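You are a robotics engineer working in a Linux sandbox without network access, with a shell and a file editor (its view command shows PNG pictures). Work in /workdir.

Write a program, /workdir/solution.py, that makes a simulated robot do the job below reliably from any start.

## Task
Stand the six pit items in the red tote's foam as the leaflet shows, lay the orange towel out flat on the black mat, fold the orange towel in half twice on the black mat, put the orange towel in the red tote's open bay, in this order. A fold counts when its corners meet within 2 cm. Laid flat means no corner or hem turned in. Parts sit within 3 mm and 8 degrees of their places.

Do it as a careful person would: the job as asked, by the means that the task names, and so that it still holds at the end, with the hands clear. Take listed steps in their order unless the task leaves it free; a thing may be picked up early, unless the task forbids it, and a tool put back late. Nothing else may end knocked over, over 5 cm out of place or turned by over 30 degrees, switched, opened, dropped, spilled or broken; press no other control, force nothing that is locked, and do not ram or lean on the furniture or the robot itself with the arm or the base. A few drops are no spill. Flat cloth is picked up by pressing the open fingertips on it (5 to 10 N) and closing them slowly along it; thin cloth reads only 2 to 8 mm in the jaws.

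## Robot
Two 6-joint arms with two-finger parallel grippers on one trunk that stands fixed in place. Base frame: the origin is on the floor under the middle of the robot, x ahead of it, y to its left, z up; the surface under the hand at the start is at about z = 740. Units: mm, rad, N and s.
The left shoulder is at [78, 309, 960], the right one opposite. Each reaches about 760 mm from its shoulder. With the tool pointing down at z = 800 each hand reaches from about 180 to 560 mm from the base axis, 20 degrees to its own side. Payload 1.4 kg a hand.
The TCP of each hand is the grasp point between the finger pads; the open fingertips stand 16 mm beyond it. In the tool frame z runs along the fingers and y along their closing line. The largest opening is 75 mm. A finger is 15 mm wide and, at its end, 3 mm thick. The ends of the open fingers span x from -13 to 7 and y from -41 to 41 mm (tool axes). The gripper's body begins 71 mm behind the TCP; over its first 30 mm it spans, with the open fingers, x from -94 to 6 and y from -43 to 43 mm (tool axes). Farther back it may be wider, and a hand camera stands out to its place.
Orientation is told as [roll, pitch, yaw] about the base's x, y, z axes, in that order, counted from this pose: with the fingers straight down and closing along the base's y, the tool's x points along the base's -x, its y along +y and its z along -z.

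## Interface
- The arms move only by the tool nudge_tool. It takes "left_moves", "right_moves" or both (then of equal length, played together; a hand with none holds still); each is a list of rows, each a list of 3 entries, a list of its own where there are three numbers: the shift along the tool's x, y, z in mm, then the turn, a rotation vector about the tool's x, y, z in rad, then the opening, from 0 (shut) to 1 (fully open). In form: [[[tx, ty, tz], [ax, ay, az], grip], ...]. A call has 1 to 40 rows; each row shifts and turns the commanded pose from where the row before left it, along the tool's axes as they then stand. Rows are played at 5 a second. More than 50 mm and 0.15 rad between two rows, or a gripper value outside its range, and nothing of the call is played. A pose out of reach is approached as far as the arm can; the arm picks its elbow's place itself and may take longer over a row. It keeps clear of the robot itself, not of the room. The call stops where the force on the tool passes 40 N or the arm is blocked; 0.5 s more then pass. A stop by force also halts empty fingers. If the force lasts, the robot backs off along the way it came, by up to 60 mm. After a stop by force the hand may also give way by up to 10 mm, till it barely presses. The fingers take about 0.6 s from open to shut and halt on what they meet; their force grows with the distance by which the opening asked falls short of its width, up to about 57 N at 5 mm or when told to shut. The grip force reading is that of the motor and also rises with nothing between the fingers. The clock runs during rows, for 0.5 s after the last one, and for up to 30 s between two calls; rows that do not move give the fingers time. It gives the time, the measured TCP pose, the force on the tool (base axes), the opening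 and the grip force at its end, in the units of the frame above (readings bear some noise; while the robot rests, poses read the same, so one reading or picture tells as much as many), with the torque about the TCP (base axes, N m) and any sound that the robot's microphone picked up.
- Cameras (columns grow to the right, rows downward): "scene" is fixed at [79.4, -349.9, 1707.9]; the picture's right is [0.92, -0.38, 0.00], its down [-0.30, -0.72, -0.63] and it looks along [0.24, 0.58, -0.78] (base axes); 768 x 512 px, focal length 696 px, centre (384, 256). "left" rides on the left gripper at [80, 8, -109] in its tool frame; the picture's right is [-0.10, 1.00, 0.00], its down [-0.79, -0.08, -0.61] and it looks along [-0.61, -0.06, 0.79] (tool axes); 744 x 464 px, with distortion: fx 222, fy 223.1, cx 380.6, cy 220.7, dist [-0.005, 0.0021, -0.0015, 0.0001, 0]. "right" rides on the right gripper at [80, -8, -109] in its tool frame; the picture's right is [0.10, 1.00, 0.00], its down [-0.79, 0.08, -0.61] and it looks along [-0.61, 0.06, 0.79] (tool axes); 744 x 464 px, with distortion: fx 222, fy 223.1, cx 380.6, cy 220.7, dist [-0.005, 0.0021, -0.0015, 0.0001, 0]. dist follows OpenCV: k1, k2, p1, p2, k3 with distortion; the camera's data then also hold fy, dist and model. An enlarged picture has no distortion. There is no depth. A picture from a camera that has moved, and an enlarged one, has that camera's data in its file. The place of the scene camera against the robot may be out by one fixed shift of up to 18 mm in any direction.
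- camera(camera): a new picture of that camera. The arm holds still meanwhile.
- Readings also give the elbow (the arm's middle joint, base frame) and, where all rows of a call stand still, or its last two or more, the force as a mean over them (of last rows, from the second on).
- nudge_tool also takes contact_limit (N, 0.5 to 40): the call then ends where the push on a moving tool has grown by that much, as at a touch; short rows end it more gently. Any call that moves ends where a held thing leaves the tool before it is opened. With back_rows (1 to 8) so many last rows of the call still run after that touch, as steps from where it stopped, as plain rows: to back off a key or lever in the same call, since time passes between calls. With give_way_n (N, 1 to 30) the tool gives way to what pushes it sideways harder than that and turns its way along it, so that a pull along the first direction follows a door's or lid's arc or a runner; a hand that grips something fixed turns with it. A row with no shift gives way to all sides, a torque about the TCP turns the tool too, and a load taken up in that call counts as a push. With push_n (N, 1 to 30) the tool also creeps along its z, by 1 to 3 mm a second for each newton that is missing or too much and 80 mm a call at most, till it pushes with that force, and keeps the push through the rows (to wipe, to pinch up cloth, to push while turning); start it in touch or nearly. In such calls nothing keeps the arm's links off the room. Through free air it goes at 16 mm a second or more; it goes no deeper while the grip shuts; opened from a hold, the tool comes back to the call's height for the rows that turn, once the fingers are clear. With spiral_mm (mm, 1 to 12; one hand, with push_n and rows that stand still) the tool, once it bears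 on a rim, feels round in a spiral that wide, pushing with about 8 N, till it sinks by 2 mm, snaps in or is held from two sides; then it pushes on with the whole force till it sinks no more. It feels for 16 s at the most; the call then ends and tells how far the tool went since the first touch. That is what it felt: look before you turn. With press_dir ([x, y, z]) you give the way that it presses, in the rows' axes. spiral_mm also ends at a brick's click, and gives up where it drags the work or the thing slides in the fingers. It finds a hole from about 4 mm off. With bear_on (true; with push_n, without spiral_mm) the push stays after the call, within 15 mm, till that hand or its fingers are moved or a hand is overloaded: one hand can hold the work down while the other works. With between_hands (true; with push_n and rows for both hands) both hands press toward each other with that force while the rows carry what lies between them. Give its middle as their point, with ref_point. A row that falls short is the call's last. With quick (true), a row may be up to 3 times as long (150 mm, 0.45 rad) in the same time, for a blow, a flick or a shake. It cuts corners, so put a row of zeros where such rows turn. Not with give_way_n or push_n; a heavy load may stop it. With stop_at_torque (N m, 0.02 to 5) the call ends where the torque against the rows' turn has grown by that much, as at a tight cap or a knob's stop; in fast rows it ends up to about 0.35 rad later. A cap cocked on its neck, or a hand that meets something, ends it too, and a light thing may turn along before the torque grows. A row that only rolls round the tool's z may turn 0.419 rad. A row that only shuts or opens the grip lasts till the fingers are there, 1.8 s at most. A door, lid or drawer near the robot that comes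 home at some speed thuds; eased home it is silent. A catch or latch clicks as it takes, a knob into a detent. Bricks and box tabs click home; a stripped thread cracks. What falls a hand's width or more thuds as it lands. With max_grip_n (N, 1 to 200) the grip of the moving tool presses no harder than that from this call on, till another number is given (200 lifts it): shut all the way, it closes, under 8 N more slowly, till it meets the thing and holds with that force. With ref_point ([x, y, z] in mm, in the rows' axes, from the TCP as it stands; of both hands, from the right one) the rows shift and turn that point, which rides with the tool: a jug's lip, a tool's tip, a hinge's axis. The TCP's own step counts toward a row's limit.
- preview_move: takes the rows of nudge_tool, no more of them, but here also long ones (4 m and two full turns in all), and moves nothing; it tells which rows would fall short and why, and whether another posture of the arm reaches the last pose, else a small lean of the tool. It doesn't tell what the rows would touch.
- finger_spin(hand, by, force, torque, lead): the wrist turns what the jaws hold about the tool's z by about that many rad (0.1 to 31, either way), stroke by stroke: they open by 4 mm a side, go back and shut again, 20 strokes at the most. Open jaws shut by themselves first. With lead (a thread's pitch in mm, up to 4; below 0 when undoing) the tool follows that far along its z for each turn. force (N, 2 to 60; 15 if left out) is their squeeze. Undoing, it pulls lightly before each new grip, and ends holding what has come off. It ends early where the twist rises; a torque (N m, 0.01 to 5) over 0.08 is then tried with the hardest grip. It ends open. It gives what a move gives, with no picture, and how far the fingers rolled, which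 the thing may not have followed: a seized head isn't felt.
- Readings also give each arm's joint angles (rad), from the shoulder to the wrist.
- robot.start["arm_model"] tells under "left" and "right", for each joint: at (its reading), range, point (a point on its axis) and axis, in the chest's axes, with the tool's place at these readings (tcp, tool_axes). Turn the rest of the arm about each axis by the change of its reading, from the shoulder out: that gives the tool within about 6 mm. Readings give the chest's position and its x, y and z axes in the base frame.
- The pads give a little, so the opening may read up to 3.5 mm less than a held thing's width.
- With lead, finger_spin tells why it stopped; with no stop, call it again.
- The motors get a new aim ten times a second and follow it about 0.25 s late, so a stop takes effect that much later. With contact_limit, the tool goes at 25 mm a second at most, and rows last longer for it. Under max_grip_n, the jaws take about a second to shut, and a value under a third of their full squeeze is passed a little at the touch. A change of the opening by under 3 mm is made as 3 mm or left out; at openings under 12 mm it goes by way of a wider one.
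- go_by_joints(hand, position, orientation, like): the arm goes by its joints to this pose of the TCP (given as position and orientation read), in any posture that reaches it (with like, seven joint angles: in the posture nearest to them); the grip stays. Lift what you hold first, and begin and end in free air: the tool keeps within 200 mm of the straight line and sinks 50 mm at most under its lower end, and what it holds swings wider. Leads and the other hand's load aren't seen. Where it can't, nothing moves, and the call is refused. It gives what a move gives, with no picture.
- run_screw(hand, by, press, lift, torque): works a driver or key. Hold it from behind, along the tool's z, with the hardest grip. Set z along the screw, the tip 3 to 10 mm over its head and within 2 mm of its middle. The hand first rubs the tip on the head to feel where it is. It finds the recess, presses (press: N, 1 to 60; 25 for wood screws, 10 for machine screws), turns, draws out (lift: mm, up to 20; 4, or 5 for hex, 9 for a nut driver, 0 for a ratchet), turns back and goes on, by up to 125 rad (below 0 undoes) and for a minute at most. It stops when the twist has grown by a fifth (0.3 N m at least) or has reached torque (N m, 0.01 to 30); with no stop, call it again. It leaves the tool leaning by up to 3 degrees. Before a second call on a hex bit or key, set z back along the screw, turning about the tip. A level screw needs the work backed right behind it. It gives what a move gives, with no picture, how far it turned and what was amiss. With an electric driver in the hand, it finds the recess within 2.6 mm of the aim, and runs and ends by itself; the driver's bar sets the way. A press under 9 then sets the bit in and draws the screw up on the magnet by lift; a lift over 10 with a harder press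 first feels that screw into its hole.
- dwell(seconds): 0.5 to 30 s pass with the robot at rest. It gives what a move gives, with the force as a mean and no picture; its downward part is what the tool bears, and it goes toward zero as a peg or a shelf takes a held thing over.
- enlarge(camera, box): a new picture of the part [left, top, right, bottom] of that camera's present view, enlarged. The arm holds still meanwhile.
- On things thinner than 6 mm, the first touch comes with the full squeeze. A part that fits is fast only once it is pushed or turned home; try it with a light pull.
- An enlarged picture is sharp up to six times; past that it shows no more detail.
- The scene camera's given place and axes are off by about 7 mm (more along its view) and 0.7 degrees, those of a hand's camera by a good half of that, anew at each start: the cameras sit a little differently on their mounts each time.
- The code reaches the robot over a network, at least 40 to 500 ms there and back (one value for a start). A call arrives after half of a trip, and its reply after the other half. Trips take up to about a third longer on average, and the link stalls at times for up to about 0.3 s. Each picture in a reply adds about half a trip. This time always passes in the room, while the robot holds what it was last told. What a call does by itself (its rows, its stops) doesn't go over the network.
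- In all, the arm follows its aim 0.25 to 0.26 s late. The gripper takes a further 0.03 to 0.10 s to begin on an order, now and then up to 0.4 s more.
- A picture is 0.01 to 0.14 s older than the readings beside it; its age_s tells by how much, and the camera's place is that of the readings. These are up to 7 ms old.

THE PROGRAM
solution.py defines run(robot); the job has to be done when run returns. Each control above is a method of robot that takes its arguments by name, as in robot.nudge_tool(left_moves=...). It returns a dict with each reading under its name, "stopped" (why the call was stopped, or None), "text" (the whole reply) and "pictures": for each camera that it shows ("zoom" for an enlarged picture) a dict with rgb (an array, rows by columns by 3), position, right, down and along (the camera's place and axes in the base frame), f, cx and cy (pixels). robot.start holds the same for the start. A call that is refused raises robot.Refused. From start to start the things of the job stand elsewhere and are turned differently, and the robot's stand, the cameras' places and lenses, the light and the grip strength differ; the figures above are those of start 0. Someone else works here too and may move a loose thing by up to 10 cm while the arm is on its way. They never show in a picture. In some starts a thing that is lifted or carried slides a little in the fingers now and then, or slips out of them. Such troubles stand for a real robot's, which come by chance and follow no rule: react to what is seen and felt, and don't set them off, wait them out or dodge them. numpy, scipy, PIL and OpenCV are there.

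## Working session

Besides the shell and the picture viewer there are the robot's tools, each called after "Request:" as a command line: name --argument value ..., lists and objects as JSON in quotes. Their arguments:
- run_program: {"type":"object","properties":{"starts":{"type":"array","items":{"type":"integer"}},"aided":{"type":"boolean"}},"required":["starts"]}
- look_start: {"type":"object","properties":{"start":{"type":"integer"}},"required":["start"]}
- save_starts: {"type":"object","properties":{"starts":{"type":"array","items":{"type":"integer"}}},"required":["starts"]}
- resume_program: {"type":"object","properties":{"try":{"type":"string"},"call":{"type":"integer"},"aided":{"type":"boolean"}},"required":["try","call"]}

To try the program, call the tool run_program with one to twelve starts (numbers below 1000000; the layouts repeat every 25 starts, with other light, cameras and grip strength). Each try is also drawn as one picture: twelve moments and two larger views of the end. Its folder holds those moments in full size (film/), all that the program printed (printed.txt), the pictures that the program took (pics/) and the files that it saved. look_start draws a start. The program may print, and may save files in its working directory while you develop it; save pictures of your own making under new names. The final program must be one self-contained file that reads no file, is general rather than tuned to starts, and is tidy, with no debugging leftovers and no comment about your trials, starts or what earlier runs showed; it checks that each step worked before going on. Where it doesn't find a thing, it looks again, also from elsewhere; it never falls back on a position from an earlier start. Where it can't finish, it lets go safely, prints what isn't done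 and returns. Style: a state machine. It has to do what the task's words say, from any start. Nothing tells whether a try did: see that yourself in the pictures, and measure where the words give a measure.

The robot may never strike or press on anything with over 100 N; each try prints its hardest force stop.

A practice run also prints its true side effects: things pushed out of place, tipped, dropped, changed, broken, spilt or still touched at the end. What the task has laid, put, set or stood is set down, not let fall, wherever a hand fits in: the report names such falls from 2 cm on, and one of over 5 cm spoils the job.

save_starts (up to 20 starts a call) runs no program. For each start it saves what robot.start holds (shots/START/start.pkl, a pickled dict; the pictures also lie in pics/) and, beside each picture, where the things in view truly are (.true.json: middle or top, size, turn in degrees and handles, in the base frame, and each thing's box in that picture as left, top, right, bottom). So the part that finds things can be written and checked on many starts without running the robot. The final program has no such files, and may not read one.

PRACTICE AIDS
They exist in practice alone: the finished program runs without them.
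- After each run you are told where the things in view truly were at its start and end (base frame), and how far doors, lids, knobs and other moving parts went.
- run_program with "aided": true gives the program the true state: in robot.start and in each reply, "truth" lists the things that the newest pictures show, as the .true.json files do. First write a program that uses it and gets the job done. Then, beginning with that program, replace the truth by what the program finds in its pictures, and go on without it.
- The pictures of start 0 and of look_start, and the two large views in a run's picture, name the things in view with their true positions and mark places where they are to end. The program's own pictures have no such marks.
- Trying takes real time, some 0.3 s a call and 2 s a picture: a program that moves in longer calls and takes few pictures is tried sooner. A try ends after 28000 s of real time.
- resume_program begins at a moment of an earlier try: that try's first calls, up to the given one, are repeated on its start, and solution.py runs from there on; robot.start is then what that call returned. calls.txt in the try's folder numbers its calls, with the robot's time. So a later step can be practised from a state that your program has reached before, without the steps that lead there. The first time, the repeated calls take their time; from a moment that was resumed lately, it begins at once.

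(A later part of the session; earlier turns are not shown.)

```bash
cd /workdir && cat src/00_head.py src/10_arm.py src/20_picture.py
```

```text
"""Packs the pit kit: six items into the tote's foam, then the towel, flattened and folded twice.

Lengths are in mm, angles in rad. The world frame lies on the middle of the mat's top: x across the
mat toward the leaflet, y along it away from the tote, z up. The readings of the arms are off by
degrees, so every picture is matched against the mat's red line, the tote and the fingers, and a
Kalman filter learns from this where the hands and cameras truly are.
"""
import itertools
from collections import Counter
from dataclasses import dataclass, replace

import cv2
import numpy as np
from scipy.ndimage import gaussian_filter1d, maximum_filter1d
from scipy.spatial.transform import Rotation


class StepFailed(Exception):
    """A step did not work; the state machine decides whether to try it again."""
# ---------------------------------------------------------------- poses and the arms' geometry

HANDS = ("left", "right")
SIDE = {"left": 1, "right": -1}
OTHER = {"left": "right", "right": "left"}
FULL_OPENING = 75.0
FINGERTIP = 16.0
UP = np.array([0.0, 0.0, 1.0])
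TOOL_DOWN = np.diag([-1.0, 1.0, -1.0])
UPPER_ARM, FOREARM, WRIST_LINK = 264.0, np.array([-60.0, 0.0, 245.0]), 74.0
WRIST_TO_TCP = np.array([44.0, 0.0, 166.3])
ELBOW_STRAIGHT = np.arctan2(60, 245)
JOINT_LOW = np.array([-2.583, -1.536, ELBOW_STRAIGHT + 0.2, -1.536, 0.3, -2.059])
JOINT_HIGH = np.array([3.019, 2.059, 2.8, 1.536, 2.84, 2.059])


def turn_about(axis, angle):
    """Rotation matrices about one coordinate axis; the angle may be an array."""
    angle = np.asarray(angle, float)
    i, j = (axis + 1) % 3, (axis + 2) % 3
    turn = np.zeros(angle.shape + (3, 3))
    turn[..., axis, axis] = 1
    turn[..., i, i] = turn[..., j, j] = np.cos(angle)
    turn[..., j, i] = np.sin(angle)
    turn[..., i, j] = -np.sin(angle)
    return turn


def from_rotvec(vector):
    return Rotation.from_rotvec(vector).as_matrix()


def to_rotvec(matrix):
    return Rotation.from_matrix(matrix).as_rotvec()


def wrap(angle):
    return (angle + np.pi) % (2 * np.pi) - np.pi


def length(vectors):
    return np.linalg.norm(vectors, axis=-1)


def unit(vectors):
    return vectors / (np.linalg.norm(vectors, axis=-1, keepdims=True) + 1e-9)


def heading(vector):
    return np.arctan2(vector[..., 1], vector[..., 0])


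def at_height(points, z):
    points = np.asarray(points, float)
    return np.stack(np.broadcast_arrays(points[..., 0], points[..., 1], z), -1)


def pose(place, turn=np.eye(3)):
    """4x4 poses from places and rotation matrices, broadcast against each other."""
    place = np.asarray(place, float)
    out = np.zeros(np.broadcast_shapes(place.shape[:-1], turn.shape[:-2]) + (4, 4))
    out[..., :3, :3], out[..., :3, 3], out[..., 3, 3] = turn, place, 1
    return out


def flat_pose(x, y, yaw, z=0.0):
    return pose(np.stack(np.broadcast_arrays(x, y, z), -1), turn_about(2, yaw))


def inverse(frame):
    return np.linalg.inv(frame)


def carry(frame, points):
    """Points (rows) given in a frame, or in each of many frames, told outside it."""
    return points @ np.swapaxes(frame[..., :3, :3], -1, -2) + frame[..., None, :3, 3]


def shifted(frame, by):
    return pose(frame[..., :3, 3] + by, frame[..., :3, :3])


def twisted(frame, twist):
    """The frame turned about its own origin by twist[:3] and shifted by twist[3:6]."""
    return pose(frame[:3, 3] + twist[3:6], from_rotvec(twist[:3]) @ frame[:3, :3])


def twist_between(a, b):
    return np.r_[to_rotvec(b[:3, :3] @ a[:3, :3].T), b[:3, 3] - a[:3, 3]]


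def tool_turn(azimuth, lean, roll=0.0):
    """Fingers down with the camera behind them, leaning out toward the azimuth, then rolled."""
    return turn_about(2, azimuth) @ turn_about(1, -np.asarray(lean)) @ TOOL_DOWN @ turn_about(2, roll)


def arm_root(hand):
    return np.array([60.0, 300.0 * SIDE[hand], 960.0])


def link_frames(hand, q):
    """Base-frame poses of the six links and the tool; q may hold many postures."""
    s = SIDE[hand]
    q = np.moveaxis(q, -1, 0)
    steps = [pose(arm_root(hand), turn_about(2, -s * q[0])),
             pose([20, 0, 0], turn_about(1, q[1])),
             pose([0, 0, UPPER_ARM], turn_about(1, q[2])),
             pose(FOREARM, turn_about(1, q[3])),
             pose([0, 0, WRIST_LINK], turn_about(0, s * (np.pi / 2 - q[4]))),
             pose([0, 0, 0], turn_about(2, -s * q[5])),
             pose(WRIST_TO_TCP)]
    return list(itertools.accumulate(steps, np.matmul))


def solve_joints(hand, tool):
    """Joint angles for base-frame tool poses, and how far they stay from the joints' ends."""
    s = SIDE[hand]
    wrist = tool[..., :3, 3] - tool[..., :3, :3] @ WRIST_TO_TCP - arm_root(hand)
    azimuth = heading(wrist)
    turn = turn_about(2, -azimuth) @ tool[..., :3, :3]
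    pitch = np.arctan2(turn[..., 0, 2], turn[..., 2, 2])
    out = length(wrist[..., :2]) - 20 - WRIST_LINK * np.sin(pitch)
    up = wrist[..., 2] - WRIST_LINK * np.cos(pitch)
    fore = length(FOREARM)
    cosine = (out ** 2 + up ** 2 - UPPER_ARM ** 2 - fore ** 2) / (2 * UPPER_ARM * fore)
    bend = np.arccos(np.clip(cosine, -1, 1))
    shoulder = np.arctan2(out, up) - np.arctan2(fore * np.sin(bend), UPPER_ARM + fore * np.cos(bend))
    elbow = bend + ELBOW_STRAIGHT
    q = np.stack([-s * azimuth, shoulder, elbow, wrap(pitch - shoulder - elbow),
                  np.pi / 2 + s * np.arcsin(np.clip(turn[..., 1, 2], -1, 1)),
                  -s * np.arctan2(turn[..., 1, 0], turn[..., 1, 1])], -1)
    margin = np.minimum(q - JOINT_LOW, JOINT_HIGH - q).min(-1) - np.maximum(cosine - 1, 0)
    return q, np.minimum(margin, shoulder_gap(hand, tool) / 100)


def shoulder_gap(hand, tool):
    """The room between the hand's camera and its own shoulder, for base-frame tool poses."""
    return length((carry(tool, np.array([[88.0, 0, -120]]))[..., 0, :] - arm_root(hand))[..., :2]) - 62


def camera_mount(hand):
    s = SIDE[hand]
    return pose([80.1, 7.8 * s, -109.4], turn_about(2, np.pi / 2 + 0.0974 * s) @ turn_about(0, -0.6589))


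# Sections of a finger: tool z, x of its front, x of its back, thickness.
FINGER_SECTIONS = [(16, 3.5, -6.3, 1.5), (11, 6.5, -11, 2), (0, 6.5, -21, 4), (-15, 6.5, -35, 6.6),
                   (-30, 6.5, -49, 13), (-46, 6.5, -62, 20), (-66, 6.5, -72, 24)]
BODY_CORNERS = np.array([*itertools.product(np.linspace(6, -94, 6), np.linspace(-45, 45, 5), [-68]),
                         *itertools.product((6, -44, -94), (-45, 0, 45), [-101])])
HAND_BALLS = np.array([(-44, 0, -125, 36), (-44, 0, -170, 40), (88, 0, -120, 20), (50, 0, -140, 12),
                       (15, 0, -140, 12)], float)


def finger_points(opening, side):
    return np.array([(x, side * (opening / 2 + y), z) for z, front, back, thick in FINGER_SECTIONS
                     for x in (front, (front + back) / 2, back) for y in (0, thick)])


def hand_balls(opening):
    """Points and radii, in the tool frame, that stand for the gripper and its camera."""
    points = np.vstack([finger_points(opening, 1), finger_points(opening, -1), BODY_CORNERS])
    return np.vstack([points, HAND_BALLS[:, :3]]), np.r_[np.clip(-points[:, 2] / 14, 0, 5), HAND_BALLS[:, 3] + 5]


def arm_balls(hand, q):
    """Base-frame points and radii that stand for the arm from its shoulder to its wrist."""
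    frames = link_frames(hand, q)
    share = np.linspace(0, 1, 6)[:, None]
    points = np.concatenate([carry(frames[1], share * [0, 0, UPPER_ARM]),
                             carry(frames[2], share * [0, 0, FOREARM[2]] + [FOREARM[0], 0, 0]),
                             carry(frames[3], np.array([(-45.0, 0, 30), (-60.0, 0, WRIST_LINK)]))], -2)
    return points, np.full(points.shape[-2], 45.0)
# ---------------------------------------------------------------- pictures and edge fitting

class Picture:
    """A camera's picture with its lens, its pose in the world and the pixels the robot hides."""

    def __init__(self, data, camera):
        self.camera = camera
        self.rgb = np.asarray(data["rgb"], np.float32)
        self.size = np.array(self.rgb.shape[1::-1])
        self.focal = np.array([data["f"], data.get("fy", data["f"])])
        self.centre = np.array([data["cx"], data["cy"]]) - 0.5
        self.dist = np.asarray(data.get("dist", np.zeros(5)))
        axes = np.column_stack([data["right"], data["down"], data["along"]])
        self.stated = pose(data["position"], from_rotvec(to_rotvec(axes)))
        self.frame = self.stated
        self.hidden = np.zeros(self.rgb.shape[:2], np.uint8)
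        self.covered = self.orange = None
        self.locked, self.merit = False, 0.0
        r, g, b = cv2.split(self.rgb)
        self.grey = (r + g + b) / 3
        self.red = r - np.maximum(g, b) - 1.5 * np.maximum(g - b - 0.1 * g, 0)

    @property
    def eye(self):
        return self.frame[:3, 3]

    def depth(self, points):
        return (points - self.eye) @ self.frame[:3, 2]

    def distort(self, xy):
        x, y = xy[..., 0], xy[..., 1]
        k1, k2, p1, p2 = self.dist[:4]
        r2 = np.minimum(x * x + y * y, 6)
        k = 1 + r2 * (k1 + r2 * k2)
        return np.stack([x * k + 2 * p1 * x * y + p2 * (r2 + 2 * x * x),
                         y * k + p1 * (r2 + 2 * y * y) + 2 * p2 * x * y], -1)

    def project(self, points, frame=None):
        frame = self.frame if frame is None else frame
        local = (points - frame[:3, 3]) @ frame[:3, :3]
        depth = np.maximum(local[..., 2], length(local[..., :2]) / 8 + 1e-6)
        return self.distort(local[..., :2] / depth[..., None]) * self.focal + self.centre

    def rays(self, pixels):
        xy = (pixels - self.centre) / self.focal
        return unit(at_height(2 * xy - self.distort(xy), 1.0)) @ self.frame[:3, :3].T

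    def on_plane(self, pixels, z):
        rays = self.rays(pixels)
        return self.eye + rays * ((z - self.eye[2]) / np.minimum(rays[..., 2:], -1e-3))

    def sample(self, image, pixels):
        flat = pixels.reshape(-1, 2).astype(np.float32)
        rows = np.resize(flat, (len(flat) // 1024 + 1, 1024, 2))
        values = cv2.remap(image, rows, None, cv2.INTER_LINEAR, borderMode=cv2.BORDER_REPLICATE)
        return values.reshape((-1,) + image.shape[2:])[:len(flat)].reshape(pixels.shape[:-1] + image.shape[2:])

    def within(self, pixels, border=3):
        return ((pixels > border) & (pixels < self.size - 1 - border)).all(-1)

    def shows(self, pixels):
        return self.within(pixels) & (self.sample(self.hidden, pixels) == 0)

    def hide_hull(self, points, margin):
        hull = cv2.convexHull(np.int32(self.project(points)))
        width = 2 * margin * self.focal[0] / max(np.median(self.depth(points)), 50)
        cv2.fillConvexPoly(self.hidden, hull, 255)
        cv2.polylines(self.hidden, [hull], True, 255, max(1, int(width)))

    def hide_balls(self, points, radii):
        for pixel, depth, radius in zip(self.project(points), self.depth(points), radii):
            if depth > 2 * radius:
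                slant = np.hypot(1, length((pixel - self.centre) / self.focal))
                cv2.circle(self.hidden, np.int32(pixel).tolist(), int(radius * slant * self.focal[0] / depth), 255, -1)

    def profiles(self, image, pixels, normals, steps):
        """The image across each edge, averaged a little along it."""
        along = np.arange(-2, 3)[:, None] * (normals[:, None, None, ::-1] * [1, -1])
        across = pixels[:, None] + steps[:, None] * normals[:, None]
        return self.sample(image, across[:, :, None] + along).mean(2)


def rise(profiles):
    """Height of the step at each place of profiles that are sampled every half pixel."""
    return 5 * gaussian_filter1d(profiles, 2, axis=1, order=1)


def any_step(picture, pixels, normals, steps):
    return length(rise(picture.profiles(picture.rgb, pixels, normals, steps)))


def image_normals(project, points, tangents, outward):
    """Unit normals of edges in the picture, and pixels per mm along them."""
    pixels = project(points)
    normals = unit(project(points + tangents) - pixels)[:, ::-1] * [1, -1]
    scale = np.sum((project(points + outward) - pixels) * normals, 1)
    return normals * np.where(scale < 0, -1, 1)[:, None], abs(scale)


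@dataclass
class Edges:
    """Sample points of a model's edges in one picture."""
    project: object     # change of the parameters -> pixels
    normals: np.ndarray
    respond: object     # pixels, normals, steps -> edge strength at each step
    noise: object       # pixels


@dataclass
class Fit:
    change: np.ndarray
    cov: np.ndarray
    matched: int = 0
    share: float = 0.0


def search_edges(strength, steps, slope, start, cov):
    """The parameters whose edges best meet the measured strengths, by annealed sampling."""
    rng = np.random.default_rng(0)
    root = np.linalg.cholesky(cov)
    gain = slope @ root
    merit = np.maximum(strength, 0) / (np.maximum(strength, 0) + 20)
    rows = np.arange(len(slope))
    pool = rng.normal(size=(2500, len(cov)))
    slack = steps[-1] / 6
    while True:
        width = max(slack * 2, 1)
        blurred = gaussian_filter1d(maximum_filter1d(merit, int(width) | 1, axis=1), width / 2, axis=1)
        columns = np.clip(np.rint((pool @ gain.T - slope @ start - steps[0]) * 2), 0, len(steps) - 1)
        score = blurred[rows, columns.astype(int)].mean(1) - 0.002 * np.sum(pool ** 2, 1)
        best = pool[np.argsort(-score)[:25]]
        if slack < 1:
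            return root @ best[0]
        spread = np.linalg.inv(gain.T @ gain / len(gain) * len(cov) / slack ** 2 + 4 * np.eye(len(cov)))
        jitter = rng.normal(size=(1000, len(cov))) @ np.linalg.cholesky(spread).T
        pool = np.vstack([best, np.repeat(best, 40, 0) + jitter])
        slack *= 0.72


def nearest_peaks(strength, steps, expected, window):
    """Sub-pixel offset of the best edge near each expected offset, and whether there is one."""
    before, middle, after = strength[:, :-2], strength[:, 1:-1], strength[:, 2:]
    apart = (steps[1:-1] - expected[:, None]) / window[:, None]
    merit = np.where((middle >= before) & (middle > after) & (middle > 7), middle * (1 - apart ** 2), 0)
    pick = np.arange(len(merit)), merit.argmax(1)
    bend = np.minimum(before[pick] - 2 * middle[pick] + after[pick], -1e-6)
    fine = np.clip(0.25 * (before[pick] - after[pick]) / bend, -0.5, 0.5)
    return steps[1:-1][pick[1]] + fine, merit[pick] > 0


def fit_edges(edges_at, cov):
    """Robust fit of a model's edges, under a zero-mean prior on the change of its parameters."""
    change, probe = np.zeros(len(cov)), np.sqrt(np.diag(cov)) * 0.01
    prior = np.linalg.inv(cov)
    for stage in range(3):
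        sets = [edges for edges in edges_at(change) if len(edges.normals)]
        if sum(len(edges.normals) for edges in sets) < 12:
            return Fit(np.zeros(len(cov)), cov)
        pixels = [edges.project(change) for edges in sets]
        slope = np.vstack([np.column_stack([np.sum((edges.project(change + d) - at) * edges.normals, 1)
                                            for d in np.diag(probe)]) for edges, at in zip(sets, pixels)]) / probe
        noise = np.concatenate([np.broadcast_to(edges.noise, len(edges.normals)) for edges in sets])
        doubt = np.percentile(np.sqrt(np.sum(slope @ cov * slope, 1)), 80) if stage == 0 else 0
        reach = int(min(3 * doubt + 5 * np.median(noise), 110))
        steps = np.arange(-reach - 8, reach + 8.1, 0.5)
        strength = np.vstack([edges.respond(at, edges.normals, steps) for edges, at in zip(sets, pixels)])
        strength, steps, start = strength[:, 16:-16], steps[16:-16], change
        if stage == 0:
            change = search_edges(strength, steps, slope, start, cov)
        for window in (4, 3, 3) if stage < 2 else (3, 2, 2):
            found, valid = nearest_peaks(strength, steps, slope @ (change - start), window * noise)
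            for _ in range(3):
                miss = (found - slope @ (change - start)) / noise
                weight = valid / noise ** 2 / (1 + (miss / (0.25 * window)) ** 2)
                information = prior + slope.T * weight @ slope
                change = np.linalg.solve(information, slope.T * weight @ (found + slope @ start))
    matched = valid & (abs(miss) < 0.8)
    return Fit(change, np.linalg.inv(information), int(matched.sum()), float(matched.mean()))
```

```bash
cd /workdir && cat src/30_rig.py
```

```text
# ---------------------------------------------------------------- moving and looking

NEVER = 1e3
NO_LAYER = 0.8


@dataclass
class Block:
    """An upright obstacle: the pose of its foot, its radius or half sides, and its height."""
    frame: np.ndarray
    half: tuple
    height: float
    hollow: bool = False

    @property
    def top(self):
        return self.frame[2, 3] + self.height

    def across(self, points):
        """Level distance from the obstacle's side."""
        local = (points - self.frame[:3, 3]) @ self.frame[:3, :2]
        if len(self.half) == 1:
            return length(local) - self.half[0]
        across = corner_distance(abs(local[..., 0]) - self.half[0], abs(local[..., 1]) - self.half[1])
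        return abs(across + 1.5) - 1.5 if self.hollow else across

    def corners(self):
        foot = outline(self.half, sum(self.half) / 2)[0]
        return carry(self.frame, np.vstack([at_height(foot, 0.0), at_height(foot, self.height)]))


@dataclass
class Heap:
    """An upright obstacle over a convex outline that runs anticlockwise."""
    foot: np.ndarray
    top: float

    def across(self, points):
        outward = unit(np.roll(self.foot, -1, 0) - self.foot)[:, ::-1] * [1, -1]
        return (points[..., :2] @ outward.T - np.sum(self.foot * outward, 1)).max(-1)

    def corners(self):
        return np.vstack([at_height(self.foot, 0.0), at_height(self.foot, self.top / 2)])


def corner_distance(a, b):
    """Signed distance from a right-angled corner, given those from its two sides."""
    return np.hypot(np.maximum(a, 0), np.maximum(b, 0)) + np.minimum(np.maximum(a, b), 0)


def room_distance(points):
    """Distance to what stands round the mat: sill, window, leaflet, and the next table's things."""
    x, y, z = np.moveaxis(points, -1, 0)
    sill = np.maximum(320 - y, z - 140)
    window = 385 - y
    leaflet = np.maximum(np.maximum(0.9 * (172 + 0.45 * z - x), y - 40), z - 270)
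    next_table = np.maximum(y + 565, z - 80)
    return np.minimum(np.minimum(sill, window), np.minimum(leaflet, next_table))


def between(a, b, speed, turn_speed=0.12):
    """Poses on the straight way from a to b, one for each row."""
    twist = twist_between(a, b)
    count = int(np.ceil(max(length(twist[3:]) / speed, length(twist[:3]) / turn_speed, 1)))
    return [twisted(a, twist * (i + 1) / count) for i in range(count)]


class Rig:
    """The robot, moved and read in the world frame."""

    def __init__(self, robot):
        self.robot = robot
        self.readings = dict(robot.start)
        self.aim = {hand: self.read(hand) for hand in HANDS}
        self.opening = {hand: min(self.width(hand), FULL_OPENING) for hand in HANDS}
        self.calibration = None
        self.blocks = {}
        self.filled = set()
        self.load = dict.fromkeys(HANDS)
        self.pressed = set()
        self.lenses = {}

    def call(self, control, **arguments):
        try:
            reply = getattr(self.robot, control)(**arguments)
        except self.robot.Refused as refusal:
            raise StepFailed(f"{control} was refused: {refusal}") from refusal
        self.readings.update(reply)
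        return reply

    def read(self, hand):
        turn = Rotation.from_euler("xyz", self.readings[hand + "_orientation"]).as_matrix()
        return pose(self.readings[hand + "_position"], turn @ TOOL_DOWN)

    def joints(self, hand):
        return np.delete(self.readings[hand + "_joint angles"], 2)

    def width(self, hand):
        return self.readings[hand + "_gripper_width"]

    def tool(self, hand):
        return self.calibration.true_pose(hand, self.read(hand), self.joints(hand))

    def root(self, hand):
        return carry(self.calibration.base, arm_root(hand)[None])[0]

    def solve(self, hand, tools):
        return solve_joints(hand, inverse(self.calibration.base) @ tools)

    def hand_points(self, hand, opening=None):
        """Tool-frame points and radii of the hand as it is, with its load, or of the bare hand at an opening."""
        points, radii = hand_balls(self.width(hand) if opening is None else opening)
        if self.load[hand] is None or opening is not None:
            return points, radii
        return np.vstack([points, self.load[hand]]), np.r_[radii, np.zeros(len(self.load[hand]))]

    def body(self, hand, q, opening=None):
        """World points and radii of the whole arm and of what it holds."""
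        arm, arm_radii = arm_balls(hand, q)
        points, radii = self.hand_points(hand, opening)
        points = np.concatenate([carry(link_frames(hand, q)[6], points), arm], -2)
        return carry(self.calibration.base, points), np.r_[radii, arm_radii]

    def bulk(self, hand, q):
        """A few large balls round the arm, for keeping the two arms apart."""
        arm, radii = arm_balls(hand, q)
        balls = np.vstack([HAND_BALLS, [(-5, 0, -5, 25), (-25, 35, -55, 40), (-25, -35, -55, 40), (-60, 0, -85, 55)]])
        points = np.concatenate([carry(link_frames(hand, q)[6], balls[:, :3]), arm], -2)
        return carry(self.calibration.base, points), np.r_[balls[:, 3], radii]

    def arms_apart(self, hand, q, other_q):
        (a, a_radii), (b, b_radii) = self.bulk(hand, q), self.bulk(OTHER[hand], other_q)
        return (length(a[..., :, None, :] - b[..., None, :, :]) - a_radii[:, None] - b_radii).min((-1, -2))

    def obstacles(self):
        base, tote = self.calibration.base, self.calibration.tote
        return {"trunk": Block(base @ pose([45, 0, 790]), (132, 442), 67),
                "mast": Block(base @ pose([-30, 0, 850]), (60,), 1000),
                "rim": Block(tote, tuple(TOTE_HALF), RIM_TOP, hollow=True),
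                "foam": Block(tote @ flat_pose(*FOAM_MIDDLE, 0), tuple(FOAM_HALF), FOAM_TOP), **self.blocks}

    def distance(self, points, spare=()):
        """Distance from points to the nearest obstacle that is not spared."""
        nearest = room_distance(points)
        if "table" not in spare:
            nearest = np.minimum(nearest, points[..., 2])
        for name, block in self.obstacles().items():
            if name not in spare:
                nearest = np.minimum(nearest, corner_distance(block.across(points), points[..., 2] - block.top))
        return nearest

    def pose_costs(self, hand, tools, opening, spare=()):
        """How awkward each tool pose is for working on the table; NEVER or more where it cannot be taken."""
        costs = np.full(tools.shape[:-2], NEVER)
        lean = np.arccos(np.clip(-tools[..., 2, 2], -1, 1))
        index = np.nonzero(lean < 1.0)
        q, margin = self.solve(hand, tools[index])
        margin = np.minimum(margin, self.solve(hand, shifted(tools[index], 50 * UP))[1] + 0.1)
        index, q, margin = tuple(axis[margin > 0.05] for axis in index), q[margin > 0.05], margin[margin > 0.05]
        points, radii = self.body(hand, q, opening)
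        floor = (self.distance(points, (*spare, *self.blocks)) - radii).min(-1)
        room = (self.distance(points, (*spare, "table", "foam", "rim", "towel")) - radii).min(-1)
        costs[index] = (lean[index] ** 2 + 6 * np.maximum(0.25 - margin, 0) + 0.1 * abs(q[:, 5])
                        + 0.02 * np.maximum(7 - room, 0) ** 2 + NEVER * ((floor < 0) | (room < -5)))
        if "towel" in self.blocks and "towel" not in spare:
            costs[index] += 0.03 * np.maximum(-(self.distance(points, spare) - radii).min(-1), 0)
        return costs

    def clearance(self, hand, q, spare=(), opening=None):
        points, radii = self.body(hand, q, opening)
        return (self.distance(points, spare) - radii).min(-1)

    def play(self, aims, openings=None, **options):
        """Plays base-frame aims row by row; tells why the robot stopped, or None."""
        count = max(len(way) for way in aims.values())
        for first in range(0, count, 40):
            moves, reached = {}, dict(self.aim)
            for hand, way in aims.items():
                rows = moves[hand + "_moves"] = []
                widths = np.broadcast_to((openings or {}).get(hand, self.opening[hand]), count)
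                for i in range(first, min(first + 40, count)):
                    goal = way[min(i, len(way) - 1)]
                    step = inverse(reached[hand]) @ goal
                    reached[hand], self.opening[hand] = goal, float(np.clip(widths[i], 0, FULL_OPENING))
                    rows.append([step[:3, 3].tolist(), to_rotvec(step[:3, :3]).tolist(),
                                 self.opening[hand] / FULL_OPENING])
            stopped = self.call("nudge_tool", **moves, **options)["stopped"]
            for hand in aims:
                behind = twist_between(reached[hand], self.read(hand))
                strayed = length(behind[3:]) > 25 or length(behind[:3]) > 0.1
                self.aim[hand] = reached[hand]
                if stopped or strayed or "push_n" in options:
                    self.aim[hand] = self.read(hand)
                    self.pressed.add(hand)
            if stopped:
                return stopped
        return None

    def hang_free(self, hand):
        """Once a hand that pressed on something is in free air again, its aim is where it is."""
        if hand in self.pressed:
            self.aim[hand] = self.read(hand)
            self.pressed.remove(hand)

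    def move(self, hand, goal, speed=30, opening=None, **options):
        """Takes one hand straight to a world pose, at so many mm a row."""
        way = between(self.aim[hand], self.calibration.reading_for(hand, goal), speed)
        return self.play({hand: way}, None if opening is None else {hand: opening}, **options)

    def shift(self, hand, by, speed=20, **options):
        """Shifts the hand's aim by a world vector."""
        goal = shifted(self.aim[hand], np.asarray(by) @ self.calibration.base[:3, :3])
        return self.play({hand: between(self.aim[hand], goal, speed)}, **options)

    def lower(self, hand, goal, limit=12):
        """Takes a hand down to a world pose, keeping its present lag; tells whether it met something."""
        miss = twist_between(self.read(hand), self.calibration.reading_for(hand, goal))
        return self.play({hand: between(self.aim[hand], twisted(self.aim[hand], miss), 5)}, contact_limit=limit)

    def settle(self, hand, goal, within=0.6, tries=5):
        """Works the soft, sticky joints up to a nearby pose."""
        for _ in range(tries):
            miss = twist_between(self.read(hand), self.calibration.reading_for(hand, goal))
            if length(miss[3:] * [1, 1, 0.6]) < within and length(miss[:3]) < 0.02:
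                return
            aim = twisted(self.aim[hand], miss * np.repeat([0.5, 0.9], 3))
            self.play({hand: between(self.aim[hand], aim, 10) + [aim]})

    def grip(self, hand, opening, rows=1, **options):
        widths = np.linspace(min(self.width(hand), FULL_OPENING), opening, rows + 1)[1:]
        return self.play({hand: [self.aim[hand]] * rows}, {hand: widths}, **options)

    def holds(self, hand):
        return self.load[hand] is not None and self.width(hand) > NO_LAYER

    def let_go(self, hand):
        """Sets down what the hand holds, opens the fingers a little and, if the hand is low, raises it."""
        if self.holds(hand):
            self.shift(hand, -self.tool(hand)[2, 3] * UP, speed=5, contact_limit=7)
        self.load[hand] = None
        if self.opening[hand] < 1:
            self.grip(hand, self.width(hand) + 16, rows=2)
        height = self.tool(hand)[2, 3]
        if height < 95:
            self.shift(hand, (115 - height) * UP)

    def route(self, hand, goal_q, spare=()):
        """Postures on a clear way through the joints' space."""
        start, other_q = self.joints(hand), self.joints(OTHER[hand])
        share = np.linspace(0, 1, 25)[:, None]
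        straight = start + share * (goal_q - start)
        rng = np.random.default_rng(0)

        def room(q):
            return np.min([self.clearance(hand, q, spare), self.arms_apart(hand, q, other_q),
                           shoulder_gap(hand, link_frames(hand, q)[6])], 0)

        ends = room(np.array([start, goal_q]))
        need = np.minimum(25, np.minimum(ends[0] - 1 + 120 * share[:, 0], ends[1] - 1 + 120 * share[::-1, 0]))
        bow, shape = np.zeros((2, 6)), np.sin(np.pi * share * [1, 2])
        for size, count in ((0, 1), (0.2, 60), (0.3, 80), (0.3, 80), (0.2, 80)):
            bows = bow + size * rng.normal(size=(count, 2, 6)) * [[1], [0.4]] * [0.5, 1, 1, 1, 0.5, 0.3]
            bows[0] = bow
            ways = np.clip(straight + shape @ bows, np.minimum(JOINT_LOW + 0.02, straight),
                           np.maximum(JOINT_HIGH - 0.02, straight))
            lack = np.maximum(need - room(ways), 0)
            best = np.argmin(lack.sum(1) + 3 * length(bows.reshape(count, -1)))
            bow = bows[best]
            if lack[best].max() < 1:
                return ways[best]
        if (room(ways[best]) < np.minimum(need, 8)).any():
            raise StepFailed(f"the {hand} arm has no clear way")
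        return ways[best]

    def travel(self, hand, goal, opening=None, spare=(), speed=45):
        """Takes one hand through free air to a world pose."""
        self.hang_free(hand)
        goal_q, margin = solve_joints(hand, self.calibration.reading_for(hand, goal))
        if margin < -0.25:
            raise StepFailed(f"the {hand} arm does not reach")
        way = self.route(hand, np.clip(goal_q, JOINT_LOW + 0.01, JOINT_HIGH - 0.01), spare)
        self.pass_through({hand: link_frames(hand, way[1:])[6]}, speed, opening)

    def glide(self, hand, goal, gap=15, speed=15):
        """Carries a load level and low, round or over what is in the way, so that it cannot fall far."""
        self.hang_free(hand)
        start, share = self.tool(hand), np.linspace(0, 1, 40)[:, None]
        turn = goal[:3, :3] @ start[:3, :3].T
        yaw = np.arctan2(turn[1, 0] - turn[0, 1], turn[0, 0] + turn[1, 1])
        tilts = from_rotvec(share * to_rotvec(turn_about(2, -yaw) @ turn)) @ start[:3, :3]
        turns = turn_about(2, share.T * [[yaw], [yaw - np.copysign(2 * np.pi, yaw)]]) @ tilts
        bows = np.random.default_rng(0).normal(size=(60, 2, 2)) * np.linspace(0, 90, 60)[:, None, None] * [[1], [0.5]]
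        places = start[:3, 3] + share * (goal - start)[:3, 3] + at_height(np.sin(np.pi * share * [1, 2]) @ bows, 0.0)
        tools = pose(places[:, None], turns).reshape(-1, len(share), 4, 4)
        points, radii = self.hand_points(hand)
        points = carry(tools, points)
        ground = np.zeros(points.shape[:-1])
        for block in self.obstacles().values():
            ground = np.maximum(ground, block.top * (block.across(points) < radii + 10))
        lift = maximum_filter1d(np.maximum(ground + radii + gap - points[..., 2], 0).max(-1), 3)
        tools[..., 2, 3] += lift
        q, margin = self.solve(hand, tools)
        room = np.minimum((room_distance(points + lift[..., None, None] * UP) - radii).min(-1),
                          self.arms_apart(hand, q, self.joints(OTHER[hand])))
        bad = (margin < 0.02) | (room < min(gap, room[:, [0, -1]].min() - 1))
        cost = np.sum(length(np.diff(tools[..., :3, 3], axis=1)) * (20 + lift[:, 1:]), 1) + 1e7 * bad.any(1)
        if cost.min() >= 1e7:
            return self.travel(hand, shifted(goal, 25 * UP), speed=speed)
        self.pass_through({hand: [self.calibration.reading_for(hand, tool) for tool in tools[cost.argmin()]]}, speed)

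    def pass_through(self, marks, speed, opening=None, slack=35):
        """Plays equally long chains of base-frame aims, one for each hand, at an even pace."""
        marks = {hand: [self.aim[hand], *way] for hand, way in marks.items()}
        steps = {hand: np.array([twist_between(a, b) for a, b in zip(way, way[1:])]) for hand, way in marks.items()}
        quick = bool(speed >= 50)
        pace = np.max([np.maximum(length(way[:, 3:]) / speed, length(way[:, :3]) / (0.4 if quick else 0.135))
                       for way in steps.values()], 0)
        time = np.r_[0, np.cumsum(pace + 1e-6)]
        rows = np.interp(np.linspace(0, time[-1], int(np.ceil(time[-1])) + 1)[1:-1], time, np.arange(len(time)))
        aims = {hand: [twisted(way[int(row)], steps[hand][int(row)] * (row % 1)) for row in rows] + way[-1:] * 2
                for hand, way in marks.items()}
        stopped = self.play(aims, None if opening is None else dict.fromkeys(marks, opening), quick=quick)
        for hand, way in marks.items():
            if stopped or length(self.read(hand)[:3, 3] - way[-1][:3, 3]) > slack:
                raise StepFailed(f"the {hand} arm fell short ({stopped or 'out of reach'})")

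    def rest_pose(self, hand):
        """A raised pose near the arm's own shoulder that is clear of the room and of the work."""
        swings = np.radians(np.arange(-50, 80, 10))
        q = np.tile([0, -0.55, 2.15, 1.2, np.pi / 2, 0], (len(swings), 1))
        q[:, 0] = -swings
        merit = np.minimum(self.clearance(hand, q), 50) - 10 * abs(swings - 0.45)
        return self.calibration.base @ link_frames(hand, q[merit.argmax()])[6]

    def rest(self, hand):
        goal = self.rest_pose(hand)
        if length(goal[:3, 3] - self.tool(hand)[:3, 3]) > 60:
            self.travel(hand, goal)

    def calibrate(self, pictures):
        """Starts the calibration from pictures of the present moment; tells whether they show the station."""
        mat = find_mat(pictures)
        if mat is None:
            return False

        def agreement(order):
            self.calibration = Calibration(mat, pictures[0].stated[:3, 2])
            for picture in order:
                if picture.camera != "scene":
                    self.calibration.see_fingers(picture, self.width(picture.camera))
                self.register(picture)
            return sum(picture.merit for picture in order)

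        merit = agreement(max((pictures[i:] + pictures[:i] for i in range(len(pictures))), key=agreement))
        self.calibration.settled = True
        return merit > 60

    def register(self, picture):
        """Finds the picture's true pose, with the robot's own parts masked out."""
        hand = picture.camera
        picture.hidden[:] = 0
        arm = () if hand == "scene" else (self.read(hand), self.joints(hand))
        picture.frame, _ = self.calibration.camera_frame(picture, *(arm or (None, None)))
        for other in HANDS:
            tool = self.tool(other)
            parts = [finger_points(self.width(other), side) for side in (1, -1)] + [BODY_CORNERS]
            if other == hand:
                parts = [piece for finger in parts[:2] for piece in (finger[:24], finger[18:])] + parts[2:]
                parts.append(np.array(list(itertools.product((-14, -44), (-32, 32), (-100, -175))), float))
            else:
                picture.hide_balls(*self.body(other, self.joints(other)))
            for points in parts:
                if other == hand or picture.depth(carry(tool, points)).min() > 30:
                    picture.hide_hull(carry(tool, points), 1.0 if other == hand else 6)
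        by_robot = picture.hidden.copy()
        loads = [carry(self.tool(other), load) for other, load in self.load.items() if load is not None]
        for points in loads + [block.corners() for name, block in self.blocks.items() if name != "towel"]:
            if len(points) and picture.depth(points).min() > 20:
                picture.hide_hull(points, 2)
        picture.covered = cv2.dilate(picture.hidden, np.ones((9, 9)))
        picture.orange = towel_pixels(picture)
        picture.hidden[cv2.dilate(cv2.erode(picture.orange, np.ones((5, 5))), np.ones((9, 9))) > 0.5] = 255
        self.calibration.see_station(picture, *arm, filled=self.filled)
        picture.hidden = by_robot
        return picture

    def snapshot(self, camera):
        self.lenses[camera] = self.call("camera", camera=camera)["pictures"][camera]
        return Picture(self.lenses[camera], camera)

    def look(self, camera, around=None, margin=15):
        """A registered picture; enlarged round the given world points, if any."""
        if around is None or camera == "scene":
            lens = self.register(self.snapshot(camera))
            if around is None:
                return lens
        else:
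            lens = Picture(self.lenses[camera], camera)
            lens.frame, _ = self.calibration.camera_frame(lens, self.read(camera), self.joints(camera))
        pixels = np.clip(lens.project(around), 0, lens.size)
        low, high = pixels.min(0) - margin, pixels.max(0) + margin
        size = lens.size * np.clip(((high - low) / lens.size).max(), 1 / 5.5, 0.97)
        corner = np.clip((low + high - size) / 2, 0, lens.size - size)
        reply = self.call("enlarge", camera=camera, box=np.r_[corner, corner + size].astype(int).tolist())
        return self.register(Picture(reply["pictures"]["zoom"], camera))

    def viewpoint(self, hand, target, distance, steep=1.0, gaze=0.3):
        """A clear tool pose whose camera sees the target, ahead of the fingertips, from high above."""
        azimuth, lean, roll, far, ahead = (grid.ravel() for grid in np.meshgrid(
            heading(target - self.root(hand)) + np.radians([-30, -15, 0, 15, 30]), np.radians(np.arange(-18, 80, 8)),
            [0.0], distance * np.array([0.85, 1, 1.2, 1.5]), np.radians([12, 18, 24, 30])))
        turn = tool_turn(azimuth, lean, roll)
        sight = np.column_stack([-np.sin(ahead), 0 * ahead, np.cos(ahead)]) * far[:, None]
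        tools = pose(target - np.einsum("nij,nj->ni", turn, sight + camera_mount(hand)[:3, 3]), turn)
        q, margin = self.solve(hand, tools)
        cost = (steep * abs(lean + ahead) + abs(np.log(far / distance)) + 1.5 * abs(ahead - gaze)
                + 0.2 * abs(q[:, 5]) + 20 * np.maximum(0.1 - margin, 0)
                + 0.1 * np.maximum(35 - self.clearance(hand, q), 0))
        return tools[cost.argmin()]

    def nearest_hand(self, place):
        return min(HANDS, key=lambda hand: length(self.root(hand) - place))

    def lookouts(self):
        """Hands and the places that they look at in a search, nearest to where a hand is first."""
        targets = at_height(np.array([(0, -110), (-10, -390), (0, 130), (-130, -230), (130, -230)]), 0.0)
        pairs = [(hand, target) for hand in HANDS for target in targets if length(self.root(hand) - target) < 800]
        return sorted(pairs, key=lambda pair: length(self.tool(pair[0])[:3, 3] - pair[1]))

    def make_way(self, hand, goal):
        """Rests the other arm if it is free and near this hand's way to the goal."""
        way = np.linspace(self.joints(hand), self.solve(hand, goal)[0], 8)
        if not self.holds(OTHER[hand]) and self.arms_apart(hand, way, self.joints(OTHER[hand])).min() < 70:
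            self.rest(OTHER[hand])

    def go(self, hand, goal, **options):
        self.make_way(hand, goal)
        self.travel(hand, goal, **options)
```

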